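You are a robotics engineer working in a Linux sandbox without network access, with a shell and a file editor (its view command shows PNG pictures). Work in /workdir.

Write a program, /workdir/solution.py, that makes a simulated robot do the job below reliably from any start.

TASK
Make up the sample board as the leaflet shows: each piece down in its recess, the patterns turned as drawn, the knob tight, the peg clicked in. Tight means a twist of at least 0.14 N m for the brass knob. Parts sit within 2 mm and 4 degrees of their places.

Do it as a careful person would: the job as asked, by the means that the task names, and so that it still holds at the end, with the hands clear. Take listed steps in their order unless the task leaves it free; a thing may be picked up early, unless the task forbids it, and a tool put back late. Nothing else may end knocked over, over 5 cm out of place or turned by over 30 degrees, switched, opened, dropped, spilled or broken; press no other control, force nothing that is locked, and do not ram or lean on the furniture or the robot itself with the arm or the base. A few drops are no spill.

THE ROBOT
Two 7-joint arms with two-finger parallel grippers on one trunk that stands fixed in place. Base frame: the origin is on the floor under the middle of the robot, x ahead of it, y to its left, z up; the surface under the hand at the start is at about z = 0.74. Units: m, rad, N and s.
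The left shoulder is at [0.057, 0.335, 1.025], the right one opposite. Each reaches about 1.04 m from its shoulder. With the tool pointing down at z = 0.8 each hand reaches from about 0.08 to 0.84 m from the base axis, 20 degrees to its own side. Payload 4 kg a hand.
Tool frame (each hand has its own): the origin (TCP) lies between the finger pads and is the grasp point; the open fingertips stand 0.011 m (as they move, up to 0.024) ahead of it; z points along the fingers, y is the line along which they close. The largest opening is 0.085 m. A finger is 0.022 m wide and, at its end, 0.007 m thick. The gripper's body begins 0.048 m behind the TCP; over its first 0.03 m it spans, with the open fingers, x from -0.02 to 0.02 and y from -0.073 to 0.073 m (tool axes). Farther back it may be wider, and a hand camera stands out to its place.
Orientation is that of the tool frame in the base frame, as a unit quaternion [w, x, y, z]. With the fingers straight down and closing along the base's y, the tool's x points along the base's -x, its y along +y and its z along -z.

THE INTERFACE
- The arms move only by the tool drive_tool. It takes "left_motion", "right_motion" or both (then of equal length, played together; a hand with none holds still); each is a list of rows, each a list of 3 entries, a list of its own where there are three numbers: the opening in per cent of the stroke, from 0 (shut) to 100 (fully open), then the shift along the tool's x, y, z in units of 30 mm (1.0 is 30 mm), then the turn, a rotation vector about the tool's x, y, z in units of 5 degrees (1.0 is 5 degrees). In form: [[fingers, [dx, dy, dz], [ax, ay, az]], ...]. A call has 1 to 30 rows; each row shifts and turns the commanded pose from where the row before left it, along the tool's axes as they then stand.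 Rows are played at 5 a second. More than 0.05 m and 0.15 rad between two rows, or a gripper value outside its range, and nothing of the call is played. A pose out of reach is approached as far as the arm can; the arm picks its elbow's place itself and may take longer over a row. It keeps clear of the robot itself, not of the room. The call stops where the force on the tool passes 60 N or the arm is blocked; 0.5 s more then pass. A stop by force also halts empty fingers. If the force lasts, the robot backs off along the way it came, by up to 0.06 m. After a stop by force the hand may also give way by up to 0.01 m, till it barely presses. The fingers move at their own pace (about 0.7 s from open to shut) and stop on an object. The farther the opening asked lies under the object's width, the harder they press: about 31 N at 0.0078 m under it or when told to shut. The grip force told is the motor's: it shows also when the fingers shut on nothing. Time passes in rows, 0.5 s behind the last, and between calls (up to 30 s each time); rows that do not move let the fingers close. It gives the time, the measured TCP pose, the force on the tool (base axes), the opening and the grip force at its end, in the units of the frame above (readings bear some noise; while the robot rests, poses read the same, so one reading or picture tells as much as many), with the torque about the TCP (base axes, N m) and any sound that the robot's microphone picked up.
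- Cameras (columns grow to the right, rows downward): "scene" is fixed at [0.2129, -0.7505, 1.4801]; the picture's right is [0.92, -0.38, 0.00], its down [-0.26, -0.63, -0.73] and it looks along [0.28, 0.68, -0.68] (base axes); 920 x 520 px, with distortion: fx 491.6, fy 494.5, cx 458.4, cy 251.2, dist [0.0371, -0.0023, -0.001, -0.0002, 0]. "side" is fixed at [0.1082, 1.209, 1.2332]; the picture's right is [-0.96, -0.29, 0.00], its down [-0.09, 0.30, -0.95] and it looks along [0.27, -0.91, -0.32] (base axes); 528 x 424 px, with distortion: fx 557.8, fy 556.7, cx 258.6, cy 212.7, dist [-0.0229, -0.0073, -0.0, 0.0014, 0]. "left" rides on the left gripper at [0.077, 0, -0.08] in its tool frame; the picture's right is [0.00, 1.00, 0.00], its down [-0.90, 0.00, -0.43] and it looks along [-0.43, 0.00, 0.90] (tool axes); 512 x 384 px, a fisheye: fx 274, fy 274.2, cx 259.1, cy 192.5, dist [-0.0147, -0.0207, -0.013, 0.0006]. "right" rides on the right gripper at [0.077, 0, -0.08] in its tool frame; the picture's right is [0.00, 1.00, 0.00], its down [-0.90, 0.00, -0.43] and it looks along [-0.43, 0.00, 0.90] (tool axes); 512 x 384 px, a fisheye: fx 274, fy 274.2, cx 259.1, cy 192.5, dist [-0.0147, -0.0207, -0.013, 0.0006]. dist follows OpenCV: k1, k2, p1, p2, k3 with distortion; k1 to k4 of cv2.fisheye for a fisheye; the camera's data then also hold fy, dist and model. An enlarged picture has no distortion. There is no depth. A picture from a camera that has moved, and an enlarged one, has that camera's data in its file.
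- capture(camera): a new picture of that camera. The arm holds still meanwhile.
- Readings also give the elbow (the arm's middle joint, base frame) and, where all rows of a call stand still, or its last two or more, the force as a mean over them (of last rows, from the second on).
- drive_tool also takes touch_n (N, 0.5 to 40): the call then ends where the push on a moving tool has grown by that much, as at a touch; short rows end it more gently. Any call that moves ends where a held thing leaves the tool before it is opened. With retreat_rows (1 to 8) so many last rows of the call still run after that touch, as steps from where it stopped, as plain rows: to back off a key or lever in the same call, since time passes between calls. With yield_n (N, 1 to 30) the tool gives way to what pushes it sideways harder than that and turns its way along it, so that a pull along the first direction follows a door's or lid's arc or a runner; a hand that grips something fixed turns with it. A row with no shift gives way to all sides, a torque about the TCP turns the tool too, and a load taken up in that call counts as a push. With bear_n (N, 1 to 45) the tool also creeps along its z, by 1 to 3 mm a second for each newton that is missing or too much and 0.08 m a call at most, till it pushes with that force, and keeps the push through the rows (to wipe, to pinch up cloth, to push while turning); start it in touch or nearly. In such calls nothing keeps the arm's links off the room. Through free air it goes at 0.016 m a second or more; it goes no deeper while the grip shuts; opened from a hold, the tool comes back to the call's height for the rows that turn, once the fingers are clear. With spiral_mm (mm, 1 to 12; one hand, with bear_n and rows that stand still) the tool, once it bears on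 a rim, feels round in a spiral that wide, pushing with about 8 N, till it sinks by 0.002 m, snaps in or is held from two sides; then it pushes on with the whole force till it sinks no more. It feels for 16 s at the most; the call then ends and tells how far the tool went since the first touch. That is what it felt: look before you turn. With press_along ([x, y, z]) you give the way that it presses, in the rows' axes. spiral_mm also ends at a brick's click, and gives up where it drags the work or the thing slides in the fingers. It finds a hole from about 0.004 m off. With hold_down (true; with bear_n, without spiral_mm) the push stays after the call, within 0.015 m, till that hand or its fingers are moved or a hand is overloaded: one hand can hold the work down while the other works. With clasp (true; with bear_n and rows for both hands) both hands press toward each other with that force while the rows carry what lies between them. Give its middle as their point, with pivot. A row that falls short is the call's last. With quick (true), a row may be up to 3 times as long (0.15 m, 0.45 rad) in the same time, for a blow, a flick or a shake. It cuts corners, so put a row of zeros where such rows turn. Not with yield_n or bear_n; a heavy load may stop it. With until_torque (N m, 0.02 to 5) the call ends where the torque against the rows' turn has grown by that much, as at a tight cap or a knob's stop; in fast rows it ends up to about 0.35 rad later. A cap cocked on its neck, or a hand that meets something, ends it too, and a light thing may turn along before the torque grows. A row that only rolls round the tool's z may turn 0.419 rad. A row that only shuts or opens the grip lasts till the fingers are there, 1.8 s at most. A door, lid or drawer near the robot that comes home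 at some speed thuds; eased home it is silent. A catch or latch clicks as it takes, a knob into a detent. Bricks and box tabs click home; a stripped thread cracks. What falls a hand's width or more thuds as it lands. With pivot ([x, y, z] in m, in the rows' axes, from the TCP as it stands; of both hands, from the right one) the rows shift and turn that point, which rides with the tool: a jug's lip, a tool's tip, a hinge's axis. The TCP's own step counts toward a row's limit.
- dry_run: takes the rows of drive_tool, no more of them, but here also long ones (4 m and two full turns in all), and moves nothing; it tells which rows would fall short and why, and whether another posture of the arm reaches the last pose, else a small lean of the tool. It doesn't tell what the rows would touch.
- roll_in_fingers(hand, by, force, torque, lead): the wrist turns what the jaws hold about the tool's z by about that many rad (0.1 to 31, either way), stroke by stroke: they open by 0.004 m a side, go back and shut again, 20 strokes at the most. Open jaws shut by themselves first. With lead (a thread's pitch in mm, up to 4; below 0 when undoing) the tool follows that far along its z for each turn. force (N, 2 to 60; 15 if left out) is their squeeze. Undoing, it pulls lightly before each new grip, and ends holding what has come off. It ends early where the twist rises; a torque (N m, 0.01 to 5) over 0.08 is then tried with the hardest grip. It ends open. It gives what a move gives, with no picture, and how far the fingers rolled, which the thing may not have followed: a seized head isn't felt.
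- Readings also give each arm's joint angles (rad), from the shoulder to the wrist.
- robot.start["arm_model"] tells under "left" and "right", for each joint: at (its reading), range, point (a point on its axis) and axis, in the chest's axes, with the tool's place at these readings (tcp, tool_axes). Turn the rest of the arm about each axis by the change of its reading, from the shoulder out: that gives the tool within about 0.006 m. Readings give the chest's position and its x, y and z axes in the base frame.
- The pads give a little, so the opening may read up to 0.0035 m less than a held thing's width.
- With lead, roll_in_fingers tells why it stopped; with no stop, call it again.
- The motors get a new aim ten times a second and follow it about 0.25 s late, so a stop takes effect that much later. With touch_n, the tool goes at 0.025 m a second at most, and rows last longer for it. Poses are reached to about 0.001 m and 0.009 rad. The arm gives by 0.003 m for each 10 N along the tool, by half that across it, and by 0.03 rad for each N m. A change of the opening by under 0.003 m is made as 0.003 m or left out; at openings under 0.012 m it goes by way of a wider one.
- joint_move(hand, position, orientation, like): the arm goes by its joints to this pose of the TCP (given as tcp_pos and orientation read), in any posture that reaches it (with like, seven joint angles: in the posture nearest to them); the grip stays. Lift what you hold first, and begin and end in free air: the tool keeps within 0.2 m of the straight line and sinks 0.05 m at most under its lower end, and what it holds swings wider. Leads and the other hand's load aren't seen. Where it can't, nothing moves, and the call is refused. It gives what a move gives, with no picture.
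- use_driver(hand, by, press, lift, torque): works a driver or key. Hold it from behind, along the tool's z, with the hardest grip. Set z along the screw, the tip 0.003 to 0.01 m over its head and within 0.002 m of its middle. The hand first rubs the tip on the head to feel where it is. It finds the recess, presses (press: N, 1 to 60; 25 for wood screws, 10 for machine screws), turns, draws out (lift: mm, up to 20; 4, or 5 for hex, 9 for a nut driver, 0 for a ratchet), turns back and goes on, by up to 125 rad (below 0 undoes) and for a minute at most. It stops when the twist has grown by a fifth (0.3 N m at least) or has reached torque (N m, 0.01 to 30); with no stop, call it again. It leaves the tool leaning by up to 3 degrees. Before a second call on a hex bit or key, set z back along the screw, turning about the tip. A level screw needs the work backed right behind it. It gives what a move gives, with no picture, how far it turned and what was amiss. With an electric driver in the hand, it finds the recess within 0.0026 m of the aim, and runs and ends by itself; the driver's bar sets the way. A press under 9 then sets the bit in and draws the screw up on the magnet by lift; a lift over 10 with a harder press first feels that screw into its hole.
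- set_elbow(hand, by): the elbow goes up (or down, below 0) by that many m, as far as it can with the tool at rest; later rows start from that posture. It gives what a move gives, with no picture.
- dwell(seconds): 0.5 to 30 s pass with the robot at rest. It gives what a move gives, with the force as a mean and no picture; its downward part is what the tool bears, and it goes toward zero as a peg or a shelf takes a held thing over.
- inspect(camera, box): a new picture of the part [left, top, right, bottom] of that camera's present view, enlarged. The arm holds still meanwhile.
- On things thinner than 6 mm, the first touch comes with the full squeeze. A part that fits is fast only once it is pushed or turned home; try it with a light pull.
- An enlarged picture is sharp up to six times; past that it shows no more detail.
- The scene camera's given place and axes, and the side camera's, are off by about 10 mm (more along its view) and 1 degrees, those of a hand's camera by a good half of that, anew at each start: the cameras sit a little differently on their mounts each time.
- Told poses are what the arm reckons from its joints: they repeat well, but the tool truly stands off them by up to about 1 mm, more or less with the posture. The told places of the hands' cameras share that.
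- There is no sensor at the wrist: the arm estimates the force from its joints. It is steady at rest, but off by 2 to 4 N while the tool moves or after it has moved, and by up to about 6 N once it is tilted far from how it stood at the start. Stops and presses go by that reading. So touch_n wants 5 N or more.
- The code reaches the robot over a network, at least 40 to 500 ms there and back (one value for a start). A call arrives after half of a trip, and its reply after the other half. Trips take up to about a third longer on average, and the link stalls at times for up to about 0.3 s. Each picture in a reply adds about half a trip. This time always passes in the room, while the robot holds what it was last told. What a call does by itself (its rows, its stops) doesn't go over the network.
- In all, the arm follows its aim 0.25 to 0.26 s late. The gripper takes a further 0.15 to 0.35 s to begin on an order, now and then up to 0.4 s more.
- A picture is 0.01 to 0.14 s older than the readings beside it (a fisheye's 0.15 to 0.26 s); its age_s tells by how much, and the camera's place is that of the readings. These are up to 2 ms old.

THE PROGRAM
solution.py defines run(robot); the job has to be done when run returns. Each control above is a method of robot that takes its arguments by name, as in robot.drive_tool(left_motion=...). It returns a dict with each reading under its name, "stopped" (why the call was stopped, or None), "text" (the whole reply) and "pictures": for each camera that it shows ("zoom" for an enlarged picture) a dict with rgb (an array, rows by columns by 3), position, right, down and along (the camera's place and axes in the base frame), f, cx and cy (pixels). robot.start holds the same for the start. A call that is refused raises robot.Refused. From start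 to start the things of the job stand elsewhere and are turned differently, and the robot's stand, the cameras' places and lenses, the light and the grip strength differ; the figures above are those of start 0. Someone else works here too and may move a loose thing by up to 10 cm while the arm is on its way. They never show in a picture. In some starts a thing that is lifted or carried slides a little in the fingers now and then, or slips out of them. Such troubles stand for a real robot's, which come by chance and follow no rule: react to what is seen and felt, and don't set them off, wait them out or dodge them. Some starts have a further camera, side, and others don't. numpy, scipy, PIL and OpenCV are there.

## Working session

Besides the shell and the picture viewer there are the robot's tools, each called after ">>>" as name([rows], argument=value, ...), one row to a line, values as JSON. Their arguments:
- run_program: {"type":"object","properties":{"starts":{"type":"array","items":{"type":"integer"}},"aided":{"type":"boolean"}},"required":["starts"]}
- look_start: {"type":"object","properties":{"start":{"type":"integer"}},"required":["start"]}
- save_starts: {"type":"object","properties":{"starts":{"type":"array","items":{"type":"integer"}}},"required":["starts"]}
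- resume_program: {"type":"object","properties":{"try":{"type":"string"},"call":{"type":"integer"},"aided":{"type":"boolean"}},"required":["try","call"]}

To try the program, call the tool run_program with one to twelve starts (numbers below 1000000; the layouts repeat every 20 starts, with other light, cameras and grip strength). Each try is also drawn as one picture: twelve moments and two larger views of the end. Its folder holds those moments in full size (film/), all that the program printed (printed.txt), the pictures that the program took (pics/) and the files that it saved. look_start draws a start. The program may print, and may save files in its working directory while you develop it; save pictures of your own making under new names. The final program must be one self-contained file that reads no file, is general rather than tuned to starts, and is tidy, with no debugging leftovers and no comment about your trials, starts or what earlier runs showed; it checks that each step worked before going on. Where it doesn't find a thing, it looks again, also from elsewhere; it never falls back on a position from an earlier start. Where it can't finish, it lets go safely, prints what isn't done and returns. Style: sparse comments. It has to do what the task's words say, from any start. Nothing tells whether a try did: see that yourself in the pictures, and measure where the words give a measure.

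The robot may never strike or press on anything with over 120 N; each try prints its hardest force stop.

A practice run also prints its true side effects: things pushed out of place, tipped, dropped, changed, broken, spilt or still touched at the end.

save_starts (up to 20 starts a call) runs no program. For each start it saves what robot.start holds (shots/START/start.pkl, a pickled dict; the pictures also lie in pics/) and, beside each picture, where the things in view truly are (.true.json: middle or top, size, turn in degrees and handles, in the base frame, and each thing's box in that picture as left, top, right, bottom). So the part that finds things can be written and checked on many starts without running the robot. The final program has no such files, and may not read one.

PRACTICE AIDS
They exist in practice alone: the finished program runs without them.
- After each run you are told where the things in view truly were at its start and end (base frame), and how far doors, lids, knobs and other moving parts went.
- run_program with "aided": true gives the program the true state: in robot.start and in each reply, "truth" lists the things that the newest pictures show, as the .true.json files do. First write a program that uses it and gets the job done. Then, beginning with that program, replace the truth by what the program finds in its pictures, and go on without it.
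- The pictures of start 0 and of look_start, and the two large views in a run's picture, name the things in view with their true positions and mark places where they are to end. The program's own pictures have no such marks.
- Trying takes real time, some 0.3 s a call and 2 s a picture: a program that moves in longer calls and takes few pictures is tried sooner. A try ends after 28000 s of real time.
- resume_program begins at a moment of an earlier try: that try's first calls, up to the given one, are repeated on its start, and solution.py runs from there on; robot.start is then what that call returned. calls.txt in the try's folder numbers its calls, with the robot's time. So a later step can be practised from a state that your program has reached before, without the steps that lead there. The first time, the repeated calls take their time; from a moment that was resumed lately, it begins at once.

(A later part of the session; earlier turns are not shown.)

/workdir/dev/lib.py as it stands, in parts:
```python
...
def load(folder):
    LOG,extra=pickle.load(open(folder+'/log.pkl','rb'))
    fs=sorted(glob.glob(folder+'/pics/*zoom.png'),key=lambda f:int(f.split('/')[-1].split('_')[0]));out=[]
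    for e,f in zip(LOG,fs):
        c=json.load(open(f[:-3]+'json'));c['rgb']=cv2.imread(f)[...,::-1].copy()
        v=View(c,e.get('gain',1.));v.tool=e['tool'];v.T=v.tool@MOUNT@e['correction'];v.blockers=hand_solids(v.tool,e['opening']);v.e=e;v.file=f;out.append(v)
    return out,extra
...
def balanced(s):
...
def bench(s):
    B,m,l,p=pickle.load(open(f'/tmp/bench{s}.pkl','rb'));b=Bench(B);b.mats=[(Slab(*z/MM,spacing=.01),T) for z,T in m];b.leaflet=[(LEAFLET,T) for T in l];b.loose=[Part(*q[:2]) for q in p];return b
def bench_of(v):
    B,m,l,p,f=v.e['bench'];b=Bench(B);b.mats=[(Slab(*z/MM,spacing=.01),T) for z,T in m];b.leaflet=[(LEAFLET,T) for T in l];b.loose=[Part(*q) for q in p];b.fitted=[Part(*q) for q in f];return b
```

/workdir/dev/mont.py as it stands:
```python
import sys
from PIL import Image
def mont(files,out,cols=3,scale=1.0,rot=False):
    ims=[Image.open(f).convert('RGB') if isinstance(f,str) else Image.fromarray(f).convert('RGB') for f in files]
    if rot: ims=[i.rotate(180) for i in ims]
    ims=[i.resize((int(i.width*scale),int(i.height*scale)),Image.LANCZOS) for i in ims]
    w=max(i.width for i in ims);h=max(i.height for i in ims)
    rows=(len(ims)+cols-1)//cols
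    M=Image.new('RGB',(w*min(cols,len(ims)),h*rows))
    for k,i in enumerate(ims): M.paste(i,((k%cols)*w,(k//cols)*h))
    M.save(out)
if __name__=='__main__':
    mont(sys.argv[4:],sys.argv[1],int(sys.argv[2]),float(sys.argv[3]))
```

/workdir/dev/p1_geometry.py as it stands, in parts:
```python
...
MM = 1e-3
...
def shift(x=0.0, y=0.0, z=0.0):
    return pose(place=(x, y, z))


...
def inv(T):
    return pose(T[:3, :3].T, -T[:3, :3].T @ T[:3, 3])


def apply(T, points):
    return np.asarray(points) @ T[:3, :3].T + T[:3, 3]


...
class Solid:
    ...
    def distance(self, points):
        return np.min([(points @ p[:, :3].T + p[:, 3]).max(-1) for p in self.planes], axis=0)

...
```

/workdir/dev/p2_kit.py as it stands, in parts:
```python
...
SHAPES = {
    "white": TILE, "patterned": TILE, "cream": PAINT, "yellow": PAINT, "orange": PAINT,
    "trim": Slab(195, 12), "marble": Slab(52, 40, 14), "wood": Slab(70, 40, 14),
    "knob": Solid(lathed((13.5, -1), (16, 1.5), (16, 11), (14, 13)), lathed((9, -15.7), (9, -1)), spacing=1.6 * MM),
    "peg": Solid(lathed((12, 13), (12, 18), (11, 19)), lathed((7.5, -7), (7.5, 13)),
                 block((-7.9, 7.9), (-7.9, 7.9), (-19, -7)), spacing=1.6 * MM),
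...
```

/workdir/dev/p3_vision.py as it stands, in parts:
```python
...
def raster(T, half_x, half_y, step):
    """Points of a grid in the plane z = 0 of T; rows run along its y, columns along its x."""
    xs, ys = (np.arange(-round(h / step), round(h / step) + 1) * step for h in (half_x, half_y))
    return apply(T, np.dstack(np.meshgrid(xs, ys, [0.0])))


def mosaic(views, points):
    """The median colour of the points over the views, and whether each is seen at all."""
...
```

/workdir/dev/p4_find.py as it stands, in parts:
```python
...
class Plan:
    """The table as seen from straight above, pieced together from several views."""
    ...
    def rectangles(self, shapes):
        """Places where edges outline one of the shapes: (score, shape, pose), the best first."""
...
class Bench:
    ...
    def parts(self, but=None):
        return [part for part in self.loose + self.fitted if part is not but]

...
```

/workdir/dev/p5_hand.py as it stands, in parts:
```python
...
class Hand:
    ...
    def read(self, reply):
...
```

```bash
cd /workdir/dev && cat p7_job.py debug.py
```

```text
# ---------------------------------------------------------------- the job

class Job:
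    def __init__(self, robot):
        self.robot = robot
        self.hands = [Hand(robot, name) for name in ("left", "right")]
        self.steps = [[Slot(*entry) for entry in step] for step in STEPS]
        self.bench, self.unsure = None, None

    def park(self, hand):
        if not hand.parked:
            place = hand.shoulder + (0.3, 0.21 * hand.side, -0.02)
            self.travel(hand, hand.over(place, np.clip(hand.last_joint, -2.5, 2.5)))
            hand.parked = True

    def use(self, hand):
        self.park(self.hands[hand is self.hands[0]])
        hand.parked = False

    def travel(self, hand, goal):
        """Takes the hand to a pose, over the parts and round the leaflet."""
        bench = self.bench

        def lifted(T, like):
            return shift(z=max(0, bench.board[2, 3] + 0.038 - min(lowest(hand.solids(P)) for P in like))) @ T

        start, end = lifted(hand.aim, [hand.aim]), lifted(goal, [goal])
        first, options = len(hand.route([start])), []
        for back in (0, 0.05, 0.1, 0.15, 0.2):
            via = [shift(*-back * bench.board[:3, 1]) @ T for T in (start, end)]
            via = [hand.within_reach(lifted(T, hand.route([start] + via)[first:]), 0.728) for T in via]
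            room = min(gap(hand.solids(T), bench.leaflet) for T in hand.route([start] + via)[first:] + [end])
            options.append((back / 50 - room, back, via))
            if room > 0.015:
                break
        hand.move(start, *min(options)[2], end, goal)

    # ------------------------------------------------------------ getting to know the bench

    def first_sight(self):
        guess = shift(0.5, 0, 0.74 + BOARD_HEIGHT) @ turn(-90 * DEG * Z)
        views = [View(self.robot.start["pictures"][hand.name]) for hand in self.hands]
        T, support = max((find_board(v, guess, 0.25, range(-40, 41, 4)) for v in views), key=lambda f: f[1])
        self.bench = Bench(shift(*T[:2, 3], guess[2, 3]) @ turn(heading(T[:3, 0]) * Z))

    def calibrate(self, hand):
        """Finds how the hand's camera sits on its mount and tints its pictures, and where the board is."""
        board = self.bench.board
        middle = board[:3, 3] + 0.04 * unit((hand.shoulder - board[:3, 3]) * (1, 1, 0))
        sightings, colours = [], []
        for roll, dx, dy in ((-135, -1, -1), (-45, 1, 1), (45, -1, 1), (135, 1, -1), (90, 0, 0), (0, -1, 0), (-90, 0, 1)):
            if len(sightings) < 4:
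                hand.move(hand.over(middle + (0.055 * dx, 0.055 * dy * hand.side, 0.13), hand.side * roll * DEG))
                view = hand.look(apply(hand.at, 0.13 * Z), 0.11)
                T, support = find_board(view, board, 0.035, (-2, 0, 2))
                if support > 0.8:
                    patch = apply(inv(T), hand.at[:3, 3]) * (1, 1, 0) + slab(120, 120, 0)
                    sightings.append((view.tool @ MOUNT, inv(view.T) @ T, patch))
                    points = raster(T, 0.13, 0.13, 5 * MM)
                    colours.append(sample(view.rgb, view.project(points))[view.sees(points)])
        if len(sightings) < 3:
            raise Trouble("the board was not found")
        hand.gain = 94 / np.median(np.vstack(colours), axis=0)

        def solve(height):
            def misfit(x):
                fix, B = nudged(np.eye(4), x[:6]), nudged(board, x[6:])
                errors = [apply(told @ fix @ seen, patch) - apply(B, patch) for told, seen, patch in sightings]
                return np.r_[np.ravel(errors) / MM, x[:6] / 0.02, (B[2, 3] - height) / 1e-5, B[:2, 2] / 1e-4]
            x = least_squares(misfit, np.zeros(12), x_scale=1e-3).x
            hand.correction, self.bench.board = nudged(np.eye(4), x[:6]), nudged(board, x[6:])

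        solve(board[2, 3])
        spot = apply(self.bench.board, (-0.08, -0.079, 0) if hand.side > 0 else (0.08, -0.079, 0))
        touch = tool_pose(spot + tip_length(0) * Z, heading(-hand.side * board[:3, 0]))
        hand.width = 0
        hand.move(backed(touch, 0.06), backed(touch, 0.015))
        if not hand.feel(backed(touch, -0.015)):
            raise Trouble("the board was not felt")
        solve(hand.at[2, 3] - tip_length(0))
        note('board', hand.name, self.bench.board[:3, 3] / MM, heading(self.bench.board[:3, 0]) / DEG)  #D
        hand.move(backed(touch, 0.08))
        hand.width = STROKE

    def sweep(self, hand, spread=1.0):
        """Pictures of the hand's side of the table."""
        self.use(hand)
        hand.width, views = STROKE, []
        for dx, dy in ((0.11, 0.24), (0, 0.24), (-0.11, 0.24), (-0.11, 0.42), (0, 0.42), (0.11, 0.42)):
            place = self.bench.board[:3, 3] + (dx * spread, (0.33 + (dy - 0.33) * spread ** 2) * hand.side, 0.26)
            self.travel(hand, hand.over(place, -hand.side * 150 * DEG / spread))
            views.append(hand.look(apply(hand.at, (-0.01, 0, 0.26)), 0.2))
        return views

    def close_looks(self, place, radius, count=2):
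        """Pictures of a place from near by and from different sides."""
        hand = min(self.hands, key=lambda h: norm(h.shoulder - place) + 0.08 * h.parked)
        self.use(hand)
        hand.width = STROKE
        views, facings = [], []
        for _ in range(count):
            options = []
            for facing, higher in itertools.product(np.arange(0, 360, 15) * DEG, (0, 0.06, 0.15)):
                wish = tool_pose(place + 0.025 * compass(facing) + (0.04 + radius + higher) * Z, facing)
                tool = hand.within_reach(wish)
                cost = (min(hand.strain(tool), 20) + (norm((tool - wish)[:3, 3]) + higher) / 0.03
                        + abs(hand.posture(tool)[2] - hand.last_joint) / 3
                        + sum(3 * max(0, 1.9 - abs(wrap(facing - f))) for f in facings))
                options.append((cost, tool, facing))
            choice = cheapest(options, lambda T, _: 0 if gap(hand.solids(T), self.bench.leaflet) > 0.012 else np.inf)
            if not choice:
                raise Trouble("the leaflet is in the way")
            facings.append(choice[1])
            self.travel(hand, choice[0])
            views.append(hand.look(place, radius))
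        return views

    def locate(self, kind, place):
        """Looks closely for the knob or the peg at a place; tells whether it is there."""
        tag('locate', kind=kind, place=place)  #D
        T, support = self.bench.find_round(kind, place, self.close_looks(place, 0.05), 0.024)
        note('  locate', kind, support, T[:3, 3] / MM, tilt(T) / DEG, (T[:3, 3] - place) / MM); keep(fit=T)  #D
        if support > 0.42:
            self.bench.loose.append(Part(kind, T))
        return support > 0.42

    def take_stock(self, plans, views):
        self.bench.find_slabs(plans, views)
        for kind in LYING:
            if kind in self.bench.missing():
                any(self.locate(kind, place) for place in self.bench.leads(kind, plans[0], views))
        note('missing', self.bench.missing())  #D

    def explore(self):
        self.first_sight()
        views = []
        for hand in self.hands[::-1]:
            self.use(hand)
            tag('cal')  #D
            self.calibrate(hand)
            tag('survey')  #D
            views += self.sweep(hand)
        plan = Plan(views, self.bench.board, 0.62, 0.32)
        self.bench.find_leaflet(plan, views)
        self.bench.find_mats(plan)
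        self.take_stock([plan], views)

    def search_near(self, place):
        frame = shift(*place[:2], self.bench.board[2, 3])
        tag('near', place=place)  #D
        views = self.close_looks(frame[:3, 3], 0.16, 3)
        self.take_stock([Plan(views, shift(z=higher) @ frame, 0.22, 0.22) for higher in (0, 15 * MM)], views)

    def search_table(self, spread):
        board = self.bench.board
        tag('table')  #D
        views = self.close_looks(board[:3, 3], 0.18)
        for hand in sorted(self.hands, key=lambda h: h.parked):
            views += self.sweep(hand, spread)
        self.take_stock([Plan(views, board, 0.75, 0.4), Plan(views, shift(z=15 * MM) @ board, 0.2, 0.2)], views)

    # ------------------------------------------------------------ moving parts

    def pick(self, hand, part, hold):
        bench, place = self.bench, part.place
        self.use(hand)
        note('PICK', hand.name, part.kind, place / MM, 'lean', hold.lean, hold.cost)  #D
        hand.width = crowding(bench, part, part.T @ hold.T, hold.width, PICK_SPARES)[1]
        self.travel(hand, backed(part.T @ hold.T, 0.05))
        tag('pick', kind=part.kind, T=part.T)  #D
        if not bench.refind(part, hand.look(place, 0.03 + part.shape.size.max() / 2)):
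            raise Trouble(f"the {part.kind} is no longer where it was", place)
        grip = part.T @ hold.T
        tightness, opening = crowding(bench, part, shift(z=0.5 * MM) @ grip, hold.width, PICK_SPARES)
        if tightness == np.inf:
            raise Trouble(f"the {part.kind} needs another hold")
        hand.width = opening
        hand.move(backed(grip, 0.035))
        touched = hand.feel(grip, 8, 5 * MM) and norm((hand.at - grip)[:3, 3]) > 2 * MM
        if not touched:
            hand.grip(hold.width - 9 * MM)
        note(' grip', touched, hand.opening / MM, hand.force, (hand.at - grip)[:3, 3] / MM, tightness)  #D
        if not -4.5 * MM < hand.opening - hold.width < 2.5 * MM:
            hand.grip(opening)
            hand.move(backed(grip, 0.05))
            bench.loose.remove(part)
            raise Trouble(f"the fingers did not get hold of the {part.kind}", place)
        bench.loose.remove(part)
        hand.part, hand.hold, hand.grasp = part, hold, inv(hand.at) @ part.T

    def see_held(self, hand, radius):
        """Looks how the part sits in the fingers; returns the picture and the part's pose in it."""
        shape = hand.part.shape
        tag('hover', kind=hand.part.kind, T=hand.at @ hand.grasp)  #D
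        view = hand.look(apply(hand.at, hand.grasp[:3, 3] + radius / 4 * X), radius)
        starts = [view.tool @ shift(dx * MM, 0, dz * MM) @ hand.grasp for dx in (0, 5, -5) for dz in (0, 4)]
        T, support = best_fit(shape, starts, [view], (4, 3, 2, 1.5), (1.2, 1, 1))
        change = inv(view.tool) @ T; keep(fit=T)  #D
        note(' held', support, (change - hand.grasp)[:3, 3] / MM, rotvec(change @ inv(hand.grasp)) / DEG)  #D
        if support > 0.35:
            hand.grasp = inv(view.tool) @ T
        return view, view.tool @ hand.grasp

    def set_down(self, hand, T):
        part = hand.part
        note('SET DOWN', part.kind, T[:3, 3] / MM, tilt(T) / DEG)  #D
        self.travel(hand, shift(z=0.025) @ T @ hand.hold.T)
        self.see_held(hand, 0.03 + part.shape.size.max() / 2)
        goal = T @ inv(hand.grasp)
        hand.move(shift(z=0.015) @ goal)
        hand.feel(shift(z=-0.015) @ goal)
        note(' touch', (hand.at - goal)[:3, 3] / MM)  #D
        hand.let_go()
        self.unsure = T[:3, 3]
        hand.rise(0.05)
        if part.flat:
            self.bench.loose.append(Part(part.kind, T))
        if part.flat or self.locate(part.kind, T[:3, 3]):
            self.unsure = None

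    def insert(self, hand, seat):
        """Lines the held part up by eye and lowers it until it has found its way in; returns its seat as seen."""
        bench, part = self.bench, hand.part
        rim, entered, force, landmark = FITS.get(part.kind, FITS["flat"])
        self.travel(hand, shift(z=rim + 0.012) @ bench.board @ seat @ inv(hand.grasp))
        for dx, dy in ((0, 0), (0, 0), (0.7, 0), (-0.7, 0), (0, 0.7), (0, -0.7)):
            view, held = self.see_held(hand, 0.085 if part.flat else 0.045)
            board, support = bench.board_in(view, [(part.shape, held)])
            if landmark:
                shape, at = landmark
                T, support = fit(shape, board @ at, [view], (2, 1.5, 1, 1), (2 * MM, 2 * MM) + (1e-5,) * 4, [(part.shape, held)])
                note(' landmark', support, (T - board @ at)[:3, 3] / MM); keep(board=T @ inv(at))  #D
                board = T @ inv(at)
            home = board @ seat @ inv(hand.grasp) @ shift(dx * MM, dy * MM)
            if crowding(bench, part, shift(z=2.5 * MM) @ home, hand.hold.width, (2,))[0] == np.inf:
                raise Trouble(f"the {part.kind} has slid too far in the fingers")
            hand.move(shift(z=rim + 0.009) @ home)
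            touched = hand.feel(shift(z=entered - 6 * MM) @ home, force)
            note(' touch', touched, (hand.at - home)[:3, 3] / MM, rotvec(hand.at @ inv(home)) / DEG)  #D
            if hand.at[2, 3] - home[2, 3] < entered:
                return board @ seat
            hand.move(shift(z=rim + 0.012) @ home)
        raise Trouble(f"the {part.kind} does not go in", home[:3, 3])

    def tighten(self, hand, seat):
        """Screws the knob, which sits loosely on the stud, down until it is tight."""
        shape, tight = SHAPES["knob"], False
        for _ in range(10):
            tag('screw', kind='knob', T=seat)  #D
            view = hand.look(seat[:3, 3], 0.045)
            starts = [shift(z=height * MM) @ seat for height in (0, 3, 6, 9)]
            T, support = best_fit(shape, starts, [view], (3, 2, 1.5), (1.2, 1, 1), (1 * MM, 1 * MM, 0.01, 0.1, 0.1, 0.1))
            height = T[2, 3] - seat[2, 3]
            note(' screw', support, (T - seat)[:3, 3] / MM, tilt(T) / DEG, tight); keep(fit=T)  #D
            if support < 0.4 or tight and height < 2 * MM:
                return tight
            hand.move(shift(z=height) @ seat @ hand.hold.T)
            if tight:
                hand.roll(-1, 2 * TIGHT)
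            tight = hand.roll(2, TIGHT)
        return False

    def click(self, seat):
        """Presses on the peg's head with shut fingers; tells whether it clicked."""
        top = seat[:3, 3] + (SHAPES["peg"].size[2] / 2 + tip_length(0)) * Z
        options = [(hand.strain(tool) + hand.parked + abs(hand.posture(tool)[2] - hand.last_joint) / 3, hand, tool)
                   for hand in self.hands for tool in (tool_pose(top, a * DEG) for a in range(0, 360, 30))]
        choice = cheapest(options, lambda _, tool: crowding(self.bench, None, tool, 0, (1,))[0])
        if not choice:
            return False
        hand, tool = choice
        self.use(hand)
        hand.width, hand.heard = 0, ""
        self.travel(hand, backed(tool, 0.015))
        hand.feel(backed(tool, -0.013), 32)
        note(' pressed', (hand.at - tool)[:3, 3] / MM, hand.heard)  #D
        hand.rise(0.05)
        return clicked(hand)

    def is_seated(self, part, views):
        """Whether the views show the part lying true in its place on the board."""
        bench = self.bench
        others = placed(bench.parts(but=part))
        T, support = best_fit(part.shape, [part.T], views, (4, 3, 2, 1.5), (1.2, 1, 1), (2 * MM, 2 * MM, 5 * MM, 0.2, 0.2, 0.05), others)
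        expected = np.mean([apply(bench.board_in(v, [(part.shape, T)])[0] @ inv(bench.board) @ part.T, part.shape.corners)
                            for v in views], axis=0)
        off = apply(T, part.shape.corners) - expected
        note(' seated', support, off.mean(0) / MM, off[:, 2].max() / MM, tilt(T) / DEG, part.shows_in(views)); keep(fit=T)  #D
        return support > 0.45 and norm(off.mean(0)) < 2.5 * MM and off[:, 2].max() < 2.5 * MM and part.shows_in(views)

    def fit_part(self, hand, slot, seat):
        bench = self.bench
        part = Part(slot.kind, bench.board @ seat)
        hand.heard = ""
        seen = self.insert(hand, seat)
        if part.kind == "peg":
            hand.feel(shift(z=-0.01) @ hand.aim, PUSH)
            note(' pushed', (hand.at - seen @ inv(hand.grasp))[:3, 3] / MM, hand.heard)  #D
        hand.let_go()
        self.unsure = part.place
        fast = self.tighten(hand, seen) if part.kind == "knob" else part.flat or clicked(hand)
        hand.rise(0.05)
        tag('check', kind=part.kind, T=part.T)  #D
        radius = 0.04 + part.shape.size.max() / 2
        if not (self.is_seated(part, [hand.look(part.place, radius)]) or self.is_seated(part, self.close_looks(part.place, radius))):
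            raise Trouble(f"the {part.kind} is not down in its place", part.place)
        if not (fast or part.kind == "peg" and self.click(part.T)):
            raise Trouble(f"the {part.kind} is not fast", part.place)
        slot.part, self.unsure = part, None
        bench.fitted.append(part)

    # ------------------------------------------------------------ the steps

    def advance(self, slots, setbacks):
        """Makes one move toward filling one of the slots."""
        bench, kind = self.bench, slots[0].kind
        planner = Planner(bench, self.hands, slots)
        if holding := [hand for hand in self.hands if hand.part]:
            self.put_aside(holding[0], planner)
        elif self.unsure is not None:
            place, self.unsure = self.unsure, None
            self.search_near(place)
        elif not any(part.kind == kind for part in bench.loose):
            self.search_table(1 + 0.15 * ((setbacks + 1) % 4))
        elif not (self.act(planner) or self.act(Planner(bench, self.hands, slots, daring=True))):
            part = next(part for part in bench.loose if part.kind == kind)
            bench.loose.remove(part)
            raise Trouble(f"the {kind} cannot be taken hold of", part.place)

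    def act(self, planner):
        """Fits a part, or else prepares for that; tells whether either could be planned."""
        if choice := planner.direct():
            hand, part, hold, slot, seat = choice
            self.pick(hand, part, hold)
            self.fit_part(hand, slot, seat)
        elif choice := planner.preparation():
            part, hand, hold, T = choice
            self.pick(hand, part, hold)
            self.set_down(hand, T)
        return bool(choice)

    def put_aside(self, hand, planner):
        choice = planner.detour(hand.part, [(0, hand, hand.hold)])
        self.set_down(hand, choice[2] if choice else hand.part.T)

    def fill(self, slots):
        setbacks = 0
        while (empty := [slot for slot in slots if not slot.part]) and setbacks < 16:
            try:
                self.advance(empty, setbacks)
            except (Trouble, self.robot.Refused) as trouble:
                note('TROUBLE', trouble)  #D
                print(f"Trying again: {trouble}")
                if getattr(trouble, "place", None) is not None:
                    self.unsure = trouble.place
            setbacks = 0 if any(slot.part for slot in empty) else setbacks + 1

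    def work(self):
        self.explore()
        for step in self.steps:
            for kind, slots in itertools.groupby(step, key=lambda slot: slot.kind):
                if ONLY and kind not in ONLY: continue  #D
                self.fill(list(slots))
        for hand in self.hands:
            self.park(hand)
        print("Not done:", [slot.kind for step in self.steps for slot in step if not slot.part and (not ONLY or slot.kind in ONLY)])


def clicked(hand):
    return "snap" in hand.heard or "click" in hand.heard


def run(robot):
    job = Job(robot)
    JOBS.append(job)  #D
    job.work()




import pickle, time, traceback
np.set_printoptions(precision=1, suppress=True, linewidth=200)
LOG, JOBS, TAG, NOTES = [], [], {}, []
CLOCK = [0.0]
ONLY = None
def note(*items):
    NOTES.append('%5.0f ' % CLOCK[0] + ' '.join('%.2f' % i if isinstance(i, (float, np.floating)) else str(i) for i in items))
def tag(name, **more):
    TAG.clear(); TAG.update(more, tag=name)
def keep(**more):
    LOG[-1].update(more)
_look, _read, _run = Hand.look, Hand.read, run
def look(self, point, radius):
    v = _look(self, point, radius)
    b = JOBS[0].bench
    LOG.append(dict(TAG, hand=self.name, tool=v.tool, opening=self.opening, correction=self.correction, gain=self.gain, time=CLOCK[0],
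                    bench=b and (b.board, [(m.size, T) for m, T in b.mats], [T for _, T in b.leaflet], [(p.kind, p.T) for p in b.loose], [(p.kind, p.T) for p in b.fitted])))
    return v
def read(self, reply):
    _read(self, reply); CLOCK[0] = reply['time_s']
    lines = [l for l in reply['text'].splitlines() if not l.startswith(('left_', 'right_', 'chest', 'time_s'))]
    text = ' / '.join(lines)
    if 'changed by as much' in text: text = text.replace(reply['stopped'] or '', 'TOUCH')
    if text and CLOCK[0] > 0: TEXTS.append('%5.0f ' % CLOCK[0] + text)
TEXTS = []
Hand.look, Hand.read = look, read
def run(robot):
    t0 = time.process_time()
    try:
        _run(robot)
    except Exception:
        print(traceback.format_exc()[-700:])
    finally:
        print('sim %.0f cpu %.0f' % (CLOCK[0], time.process_time() - t0))
        pickle.dump((LOG, None), open('log.pkl', 'wb'))
        open('notes.txt', 'w').write('\n'.join(NOTES) + '\n')
        open('texts.txt', 'w').write('\n'.join(TEXTS) + '\n')
```

```bash
cd /workdir/dev && cat lib.py show.py; ls ../runs ../runs/010 ../runs/010/*/ | head -60
```

```text
import glob,sys,pickle,json,time
for _f in sorted(glob.glob('/workdir/dev/p[0-9]*_*.py')): exec(compile(open(_f).read(),_f,'exec'))
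note=lambda *a:None
keep=tag=lambda *a,**k:None
sys.path.insert(0,'/workdir/dev')
from mont import mont
np.set_printoptions(precision=2,suppress=True,linewidth=170)
def truth(s):
    seen={}
    for f in glob.glob(f'/workdir/shots/{s%20}/pics/*.true.json'):
        for t in json.load(open(f))['things']: seen[(t['name'],tuple(t['centre']))]=t
    return list(seen.values())
def draw(view,items,im=None,k=1):
    im=cv2.resize(view.rgb,None,fx=k,fy=k,interpolation=cv2.INTER_CUBIC) if im is None else im
    for it in items:
        shape,T=it[:2];col=it[2] if len(it)>2 else (255,0,0)
        p,_=shape.edges(apply(inv(T),view.eye))
        for u,v in (view.project(apply(T,p))+.5)*k-.5:
            if 0<=u<im.shape[1]-1 and 0<=v<im.shape[0]-1: cv2.circle(im,(int(round(u)),int(round(v))),1 if k>1 or view.f>600 else 0,col,-1)
    return im
def load(folder):
    LOG,extra=pickle.load(open(folder+'/log.pkl','rb'))
    fs=sorted(glob.glob(folder+'/pics/*zoom.png'),key=lambda f:int(f.split('/')[-1].split('_')[0]));out=[]
    for e,f in zip(LOG,fs):
        c=json.load(open(f[:-3]+'json'));c['rgb']=cv2.imread(f)[...,::-1].copy()
        v=View(c,e.get('gain',1.));v.tool=e['tool'];v.T=v.tool@MOUNT@e['correction'];v.blockers=hand_solids(v.tool,e['opening']);v.e=e;v.file=f;out.append(v)
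    return out,extra
def survey(s):
    return load(glob.glob(f'/workdir/runs/00[567]_start{s}')[0])
def crop(view,items,half=55,k=2.5):
    im=draw(view,items,k=k);c=np.round(view.project(items[0][1][:3,3])*k).astype(int);h=int(half*k)
    return cv2.getRectSubPix(im,(2*h,2*h),(float(c[0]),float(c[1])))
def balanced(s):
    V,B=survey(s)
    for h in B:
        if h not in('left','right'): continue
        P=raster(B[h],.13,.13,.005)
        g=0.37*255/np.median(np.vstack([sample(v.rgb,v.project(P))[v.sees(P)] for v in V if v.e['tag']=='cal' and v.e['hand']==h]),axis=0)
        for v in V:
            if v.e['hand']==h: v.gain=g
    return V,B
def planpic(plan,bench):
    im=np.clip(cv2.cvtColor(plan.lab,cv2.COLOR_Lab2RGB)*290,0,255).astype('u1')
    px=lambda P:(apply(inv(plan.frame),P)[...,:2]/plan.step+np.array(plan.seen.shape[::-1])//2).round().astype(np.int32)
    for sh,T in bench.solids():
        for part in sh.parts: cv2.polylines(im,[cv2.convexHull(px(apply(T,part)))],True,(255,0,0))
    for p in bench.loose:
        if p.kind=='patterned': cv2.circle(im,tuple(px(apply(p.T,(.02,.02,0)))),3,(0,0,255),-1)
    im=im[::-1].copy()
    for p in bench.loose:
        u,v=px(p.place);cv2.putText(im,p.kind[:2]+'%d'%(tilt(p.T)/DEG),(u-14,len(im)-v+4),0,.38,(0,0,200) if p.kind!='peg' else (0,255,255))
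    return im
def bench(s):
    B,m,l,p=pickle.load(open(f'/tmp/bench{s}.pkl','rb'));b=Bench(B);b.mats=[(Slab(*z/MM,spacing=.01),T) for z,T in m];b.leaflet=[(LEAFLET,T) for T in l];b.loose=[Part(*q[:2]) for q in p];return b
def bench_of(v):
    B,m,l,p,f=v.e['bench'];b=Bench(B);b.mats=[(Slab(*z/MM,spacing=.01),T) for z,T in m];b.leaflet=[(LEAFLET,T) for T in l];b.loose=[Part(*q) for q in p];b.fitted=[Part(*q) for q in f];return b
# usage: show.py run:t[,t..][:crop] ...
exec(open('/workdir/dev/lib.py').read())
ims=[];N=380
for a in sys.argv[1:]:
    a=a.split(':');V,_=load(glob.glob(f'/workdir/runs/{a[0]}')[0])
    for t in a[1].split(','):
        v=min(V,key=lambda v:abs(v.e['time']-float(t)))
        items=([(SHAPES[v.e['kind']],v.e['fit'])] if 'fit' in v.e and 'kind' in v.e else [])+([(RIMS,v.e['board'],(0,255,0)),(STUD,v.e['board']@STUD_PLACE,(0,255,0))] if 'board' in v.e else [])
        im=draw(v,items,k=2)
        if len(a)>2:
            c=v.project(v.e['fit'][:3,3])*2 if 'fit' in v.e else v.extent*1.;w=int(v.f*2*float(a[2]));im=cv2.getRectSubPix(im,(w,w),(float(c[0]),float(c[1])))
        im=cv2.resize(im,(N,N),interpolation=cv2.INTER_AREA);cv2.putText(im,'%s %.0f'%(v.e['tag'],v.e['time']),(4,14),0,.5,(255,0,255));ims.append(im)
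while len(ims)>4 and len(ims)%4: ims.append(ims[0]*0)
cv2.imwrite('/tmp/a.png',np.vstack([np.hstack(ims[i:i+4]) for i in range(0,len(ims),4)])[...,::-1])
../runs:
002_start0
003_start0
004_start0
005_start0
005_start16
006_start1
006_start2
006_start3
006_start4
006_start5
006_start6
006_start7
006_start8
006_start9
007_start10
007_start11
007_start12
007_start13
007_start14
007_start15
007_start17
007_start18
007_start19
008_start5
009_start2
009_start5
010_start0
010_start13
010_start4
010_start7ls: cannot access '../runs/010': No such file or directory
ls: cannot access '../runs/010/*/': No such file or directory
```

View /workdir/start0/pics/000_scene.png

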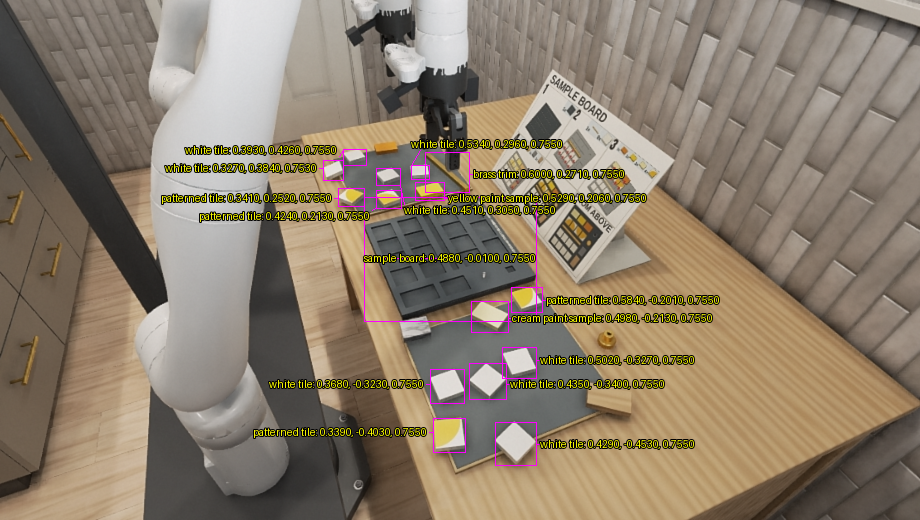

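```bash
cd /workdir/runs; cat 010_start13/notes.txt | cut -c1-220 | head -40; cat 010_start13/printed.txt; echo; head -40 010_start7/notes.txt | cut -c1-200; grep -c . 010_start7/notes.txt; grep -h TROUBLE 010_*/notes.txt | cut -c1-120
```

```text
   22 board right [488.2  39.9 759.5] -90.12
Traceback (most recent call last):
  File "solution.py", line 1547, in run
    _run(robot)
    ~~~~^^^^^^^
  File "solution.py", line 1513, in run
    job.work()
    ~~~~~~~~^^
  File "solution.py", line 1496, in work
    self.explore()
    ~~~~~~~~~~~~^^
  File "solution.py", line 1277, in explore
    self.calibrate(hand)
    ~~~~~~~~~~~~~~^^^^^^
  File "solution.py", line 1199, in calibrate
    raise Trouble("the board was not found")
<run_path>.Trouble: the board was not found

sim 64 cpu 2

   20 board right [538.1 -60.2 759. ] -90.12
   58 board left [537.5 -60.1 758.9] -90.06
   76   found white 1.79 [ 509.4 -303.   755.9] 0.32
   76   found yellow 1.78 [575.2 198.3 755.9] 0.63
   76   found patterned 1.77 [ 520.5 -393.8  755.8] 0.20
   76   found patterned 1.75 [ 417.6 -319.7  755.8] 0.12
   76   found white 1.73 [ 428.4 -480.4  755.4] 0.25
   76   found wood 1.72 [ 601.4 -425.1  756.5] 0.37
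   76   found white 1.72 [ 383.6 -389.7  755.5] 0.16
   76   found white 1.71 [492.7 252.6 755.9] 0.38
   76   found patterned 1.71 [391.6 230.6 755.7] 0.12
   76   found trim 1.71 [642.7 252.2 754.4] 0.07
   76   found patterned 1.69 [510.  122.5 755.5] 0.42
   76   found white 1.67 [411.9 125.8 755.1] 0.52
   76   found orange 1.67 [568.2 392.9 753.1] 15.17
   76   found white 1.66 [490.9 363.1 755.9] 0.86
   76   found white 1.65 [405.9 343.4 755.7] 0.53
   76   found marble 1.60 [ 576.6 -282.   756.2] 0.38
   76   found white 1.58 [ 550.  -522.5  750.9] 13.72
   76   found cream 1.56 [ 680.4 -403.4  753.8] 22.98
   76   leads knob [(array([ 636.6, -225.3,  755.4]), 80, 0.4), (array([680.6, 402.3, 761.4]), 35, 0.26), (array([682.2, 396.2, 759.9]), 29, 0.17), (array([ 654.7, -687.8,  759.3]), 125, 0.12), (array
  108   locate knob 0.77 [ 637.  -224.3  755.2] 67.42 [ 0.4  0.9 -0.2]
  108   leads peg [(array([681. , 399. , 759.1]), 1, 0.52), (array([659.4, -43.6, 779.3]), 148, 0.26), (array([ 649.6, -172.6,  777.8]), 58, 0.23), (array([230.6, 154.5, 763.6]), 149, 0.22), (array([ 
  122   locate peg 0.79 [680.2 399.3 759.7] 0.37 [-0.7  0.3  0.7]
  122 missing []
  122 PICK left trim [642.7 252.2 754.4] lean 0 0.00
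  126  refind 0.87 [ 0.3  0.4 -0.1] 0.07 0.42
  126 TROUBLE the trim is no longer where it was
  136 missing ['trim']
  179   found trim 1.68 [642.7 252.5 754.2] 0.73
  179 missing []
  190 PICK left trim [642.7 252.5 754.2] lean 0 0.00
  196  refind 0.85 [-0.2  0.1  0.1] 0.73 0.99
  196 TROUBLE the trim is no longer where it was
  205 missing ['trim']
  246   found trim 1.69 [642.9 252.5 754.1] 0.06
  246 missing []
  258 PICK left trim [642.9 252.5 754.1] lean 0 0.00
  264  refind 0.83 [-0.4 -0.2  0.2] 0.06 0.23
  264 TROUBLE the trim is no longer where it was
262
  606 TROUBLE the knob does not go in
  123 TROUBLE the trim is no longer where it was
  550 TROUBLE the knob is no longer where it was
  607 TROUBLE the knob does not go in
  663 TROUBLE the knob does not go in
  903 TROUBLE the peg slipped out of the fingers
  126 TROUBLE the trim is no longer where it was
  196 TROUBLE the trim is no longer where it was
  264 TROUBLE the trim is no longer where it was
  333 TROUBLE the trim is no longer where it was
  402 TROUBLE the trim is no longer where it was
  470 TROUBLE the trim is no longer where it was
  711 TROUBLE the orange has slid too far in the fingers
```

```bash
cd /workdir/runs; ls 010_start13 010_start13/pics | head -60; cat 010_start13/calls.txt | cut -c1-150 | head -60
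```

```text
010_start13:
calls.txt
film
film.png
log.pkl
notes.txt
pics
printed.txt
solution.py
texts.txt

010_start13/pics:
000_left.json
000_left.png
000_right.json
000_right.png
000_scene.json
000_scene.png
000_side.json
000_side.png
004_zoom.json
004_zoom.png
006_zoom.json
006_zoom.png
009_zoom.json
009_zoom.png
011_zoom.json
011_zoom.png
018_zoom.json
018_zoom.png
020_zoom.json
020_zoom.png
022_zoom.json
022_zoom.png
025_zoom.json
025_zoom.png
027_zoom.json
027_zoom.png
029_zoom.json
029_zoom.png
033_zoom.json
033_zoom.png
036_zoom.json
036_zoom.png
038_zoom.json
038_zoom.png
041_zoom.json
041_zoom.png
043_zoom.json
043_zoom.png
046_zoom.json
046_zoom.png
048_zoom.json
048_zoom.png
1 3.9 s drive_tool
2 6.5 s drive_tool
3 6.8 s inspect
4 9.7 s drive_tool
5 10.0 s inspect
6 12.6 s drive_tool
7 12.9 s inspect
8 15.9 s drive_tool
9 16.2 s inspect
10 18.7 s drive_tool
11 21.6 s drive_tool
12 23.0 s drive_tool
13 29.1 s drive_tool
14 29.4 s inspect
15 31.4 s drive_tool
16 31.7 s inspect
17 33.7 s drive_tool
18 33.9 s inspect
19 36.1 s drive_tool
20 36.3 s inspect
21 38.3 s drive_tool
22 38.6 s inspect
23 40.5 s drive_tool
24 40.8 s inspect
25 43.6 s drive_tool
26 47.3 s drive_tool
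27 47.6 s inspect
28 50.5 s drive_tool
29 50.8 s inspect
30 53.3 s drive_tool
31 53.6 s inspect
32 56.7 s drive_tool
33 56.9 s inspect
34 59.0 s drive_tool
35 59.2 s inspect
36 61.8 s drive_tool
37 62.0 s inspect
38 64.5 s drive_tool
39 64.8 s inspect
```

```bash
cd /workdir/dev; export OMP_NUM_THREADS=1 OPENBLAS_NUM_THREADS=1; python3 show.py 010_start7:126,130,133,136 010_start4:123,130,140,150
```

```text
(no output)
```

View /tmp/a.png

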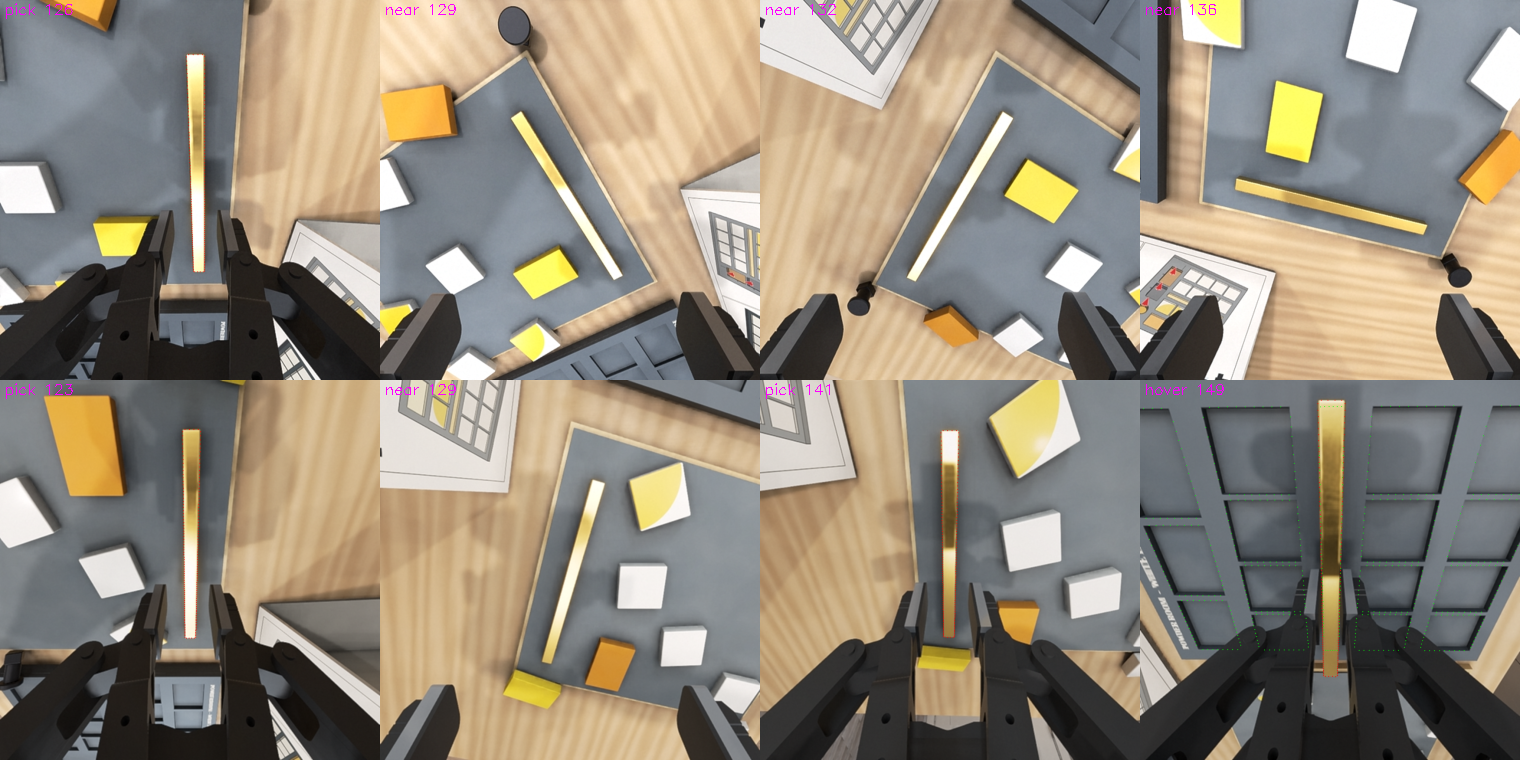

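View /workdir/runs/010_start13/film.png

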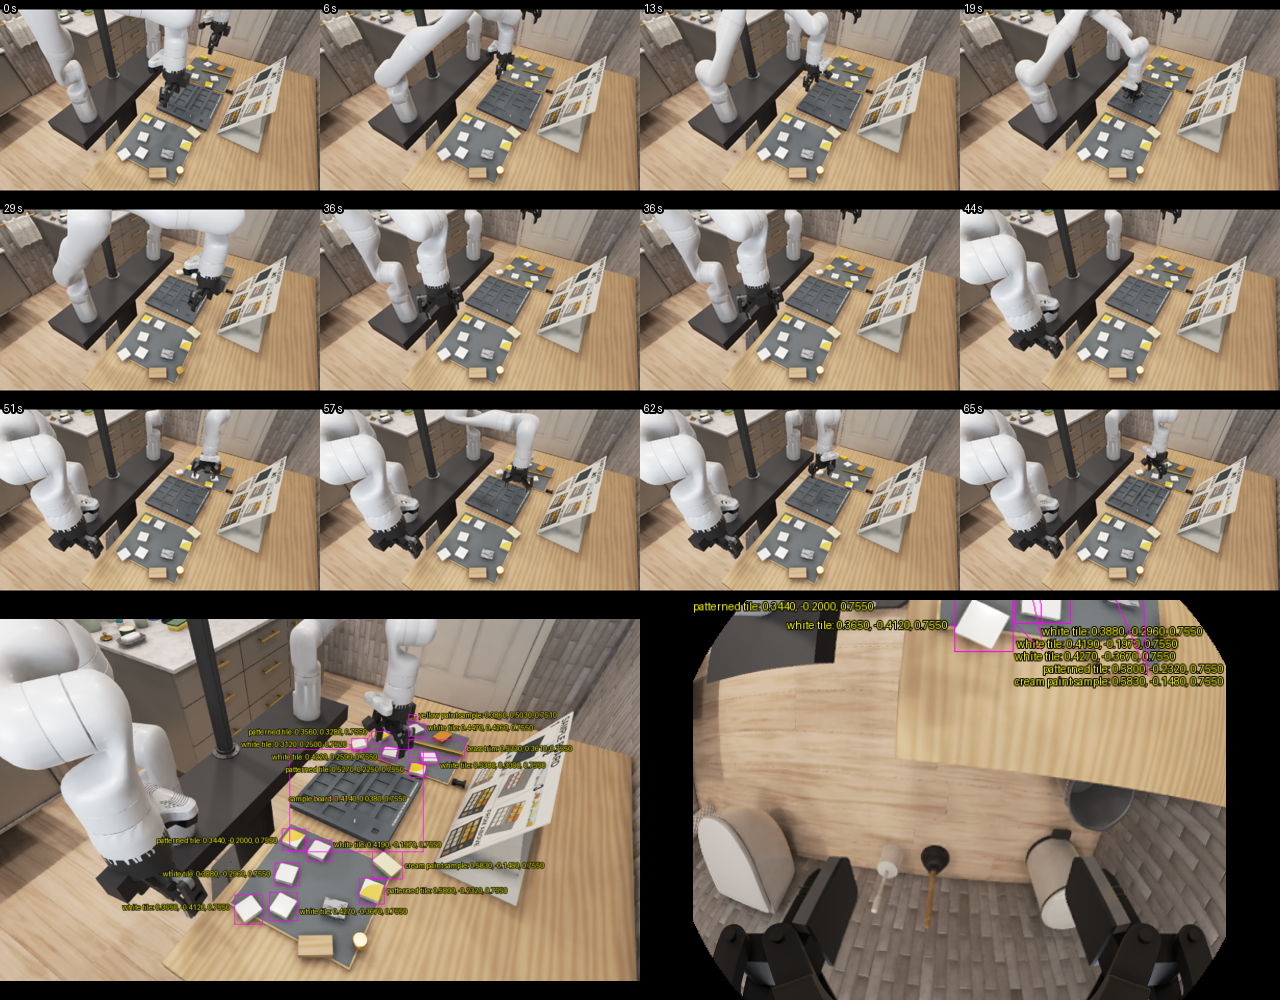

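```bash
cd /workdir/dev; export OMP_NUM_THREADS=1 OPENBLAS_NUM_THREADS=1; cat > t34.py <<'E'
exec(open('/workdir/dev/lib.py').read())
S=SHAPES['trim']
def stats(T,views):
    points = raster(shift(z=S.size[2] / 2), *(S.size[:2] / 2 - 3 * MM), 1.5 * MM)
    lab, seen = mosaic(views, apply(T, points))
    if seen.mean()<.6: return None
    lab=lab[seen];y=lab[:,2]/(lab[:,0]+16)
    top=lab[y>=np.percentile(y,75)]
    return np.r_[np.percentile(y,(25,50,75,87)),np.median(top,0),np.median(lab,0)]
true=[];false=[]
for f in sorted(glob.glob('/workdir/runs/0[01][0189]_*')):
    if not glob.glob(f+'/log.pkl'): continue
    V,_=load(f);T=None
    for v in V:
        if not v.e.get('bench'): continue
        b=bench_of(v)
        for p in b.parts():
            if p.kind=='trim': T=p.T
        if v.e['tag']=='hover' and v.e['kind']=='trim': T=v.e['fit']
        if v.e['tag']=='check' and v.e['kind']=='trim': T=v.e['T']
        if T is not None and (r:=stats(T,[v])) is not None and (v.e['tag']!='hover'): true.append(r)
for s in range(20):
    V,B=balanced(s);b=bench(s);V=[v for v in V if v.e['tag']!='cal']
    T=[p.T for p in b.loose if p.kind=='trim'][0]
    for v in V:
        if (r:=stats(T,[v])) is not None: true.append(r)
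    if s%2==0:
        plan=Plan(V,b.board,.62,.32)
        for sc,sh,R in plan.rectangles([S]):
            R=R@shift(z=-.006)
            if S.distance(apply(inv(T),R[:3,3]))>.012 and (r:=stats(R,V)) is not None: false.append(np.r_[r,sc])
true=np.array(true);false=np.array(false)
print(len(true));print(np.percentile(true,(0,1,5,25,50,75,95,100),axis=0))
print(len(false));print(np.percentile(false,(0,50,75,90,95,99,100),axis=0))
print(false[np.argsort(-false[:,-1])[:8]])
print(true[np.argsort(true[:,3])[:8]])
E
python3 t34.py
```

```text
187
[[ 0.07  0.08  0.12  0.13 35.81 -3.33 12.68 40.03 -6.18  8.52]
 [ 0.08  0.11  0.12  0.13 39.12 -2.72 13.03 41.67 -4.35 11.44]
 [ 0.12  0.13  0.23  0.33 43.43 -1.13 28.9  45.61 -1.68 13.05]
 [ 0.3   0.4   0.52  0.54 53.42  3.8  38.17 56.05  2.35 32.29]
 [ 0.5   0.53  0.56  0.57 61.61  7.25 41.95 66.57  4.85 39.81]
 [ 0.55  0.57  0.58  0.58 69.05  8.35 45.09 79.09  7.75 43.78]
 [ 0.57  0.58  0.59  0.59 83.4  10.16 48.07 85.09  9.7  47.77]
 [ 0.58  0.59  0.6   0.61 85.13 11.44 50.33 89.13 11.05 49.99]]
1719
[[-0.01 -0.01 -0.    0.   13.91 -6.05  0.11 13.59 -0.64 -0.5   0.3 ]
 [ 0.08  0.15  0.27  0.3  58.78  5.64 22.72 54.14  3.04  9.99  0.34]
 [ 0.15  0.26  0.31  0.33 63.97  7.26 25.3  62.87  5.22 20.08  0.38]
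 [ 0.25  0.3   0.33  0.36 67.81  8.49 28.02 66.33  6.93 24.04  0.43]
 [ 0.28  0.32  0.35  0.44 70.58  9.12 32.15 68.58  7.55 25.6   0.46]
 [ 0.32  0.34  0.41  0.67 79.84 11.21 54.37 72.29  8.52 27.75  0.52]
 [ 0.35  0.37  0.72  0.73 84.91 21.26 65.2  76.42  9.5  30.09  0.65]]
[[-0.    0.01  0.01  0.02 37.83  0.3   1.13 39.37  0.19  0.38  0.65]
 [ 0.    0.01  0.01  0.02 37.5   0.18  0.89 37.83  0.07  0.33  0.63]
 [ 0.    0.01  0.02  0.02 36.8   0.39  1.21 37.13  0.19  0.56  0.62]
 [ 0.    0.01  0.01  0.01 37.95  0.07  0.73 38.17  0.07  0.35  0.59]
 [ 0.25  0.26  0.28  0.28 33.5   7.15 14.16 34.75  6.73 13.69  0.59]
 [ 0.    0.01  0.01  0.02 38.89  0.41  1.02 37.83  0.28  0.54  0.57]
 [ 0.02  0.03  0.03  0.03 39.4   0.17  1.89 38.6   0.13  1.43  0.56]
 [-0.    0.01  0.02  0.02 39.14  0.42  1.39 37.55  0.18  0.31  0.56]]
[[ 0.12  0.12  0.12  0.13 85.13  2.85 12.68 85.14  2.94 12.38]
 [ 0.12  0.12  0.12  0.13 85.09  2.81 12.74 85.12  2.94 12.38]
 [ 0.12  0.12  0.13  0.13 85.1   2.72 13.08 85.13  2.93 12.38]
 [ 0.12  0.12  0.12  0.13 85.06  2.72 13.07 85.1   2.92 12.38]
 [ 0.12  0.12  0.14  0.18 84.85  1.18 18.42 85.03  2.88 12.46]
 [ 0.12  0.12  0.14  0.2  84.68  0.48 21.1  85.07  2.91 12.39]
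 [ 0.12  0.13  0.18  0.21 84.69  0.3  21.57 84.99  2.77 12.65]
 [ 0.19  0.21  0.23  0.25 77.44 -0.9  23.05 79.22 -0.02 19.95]]
```

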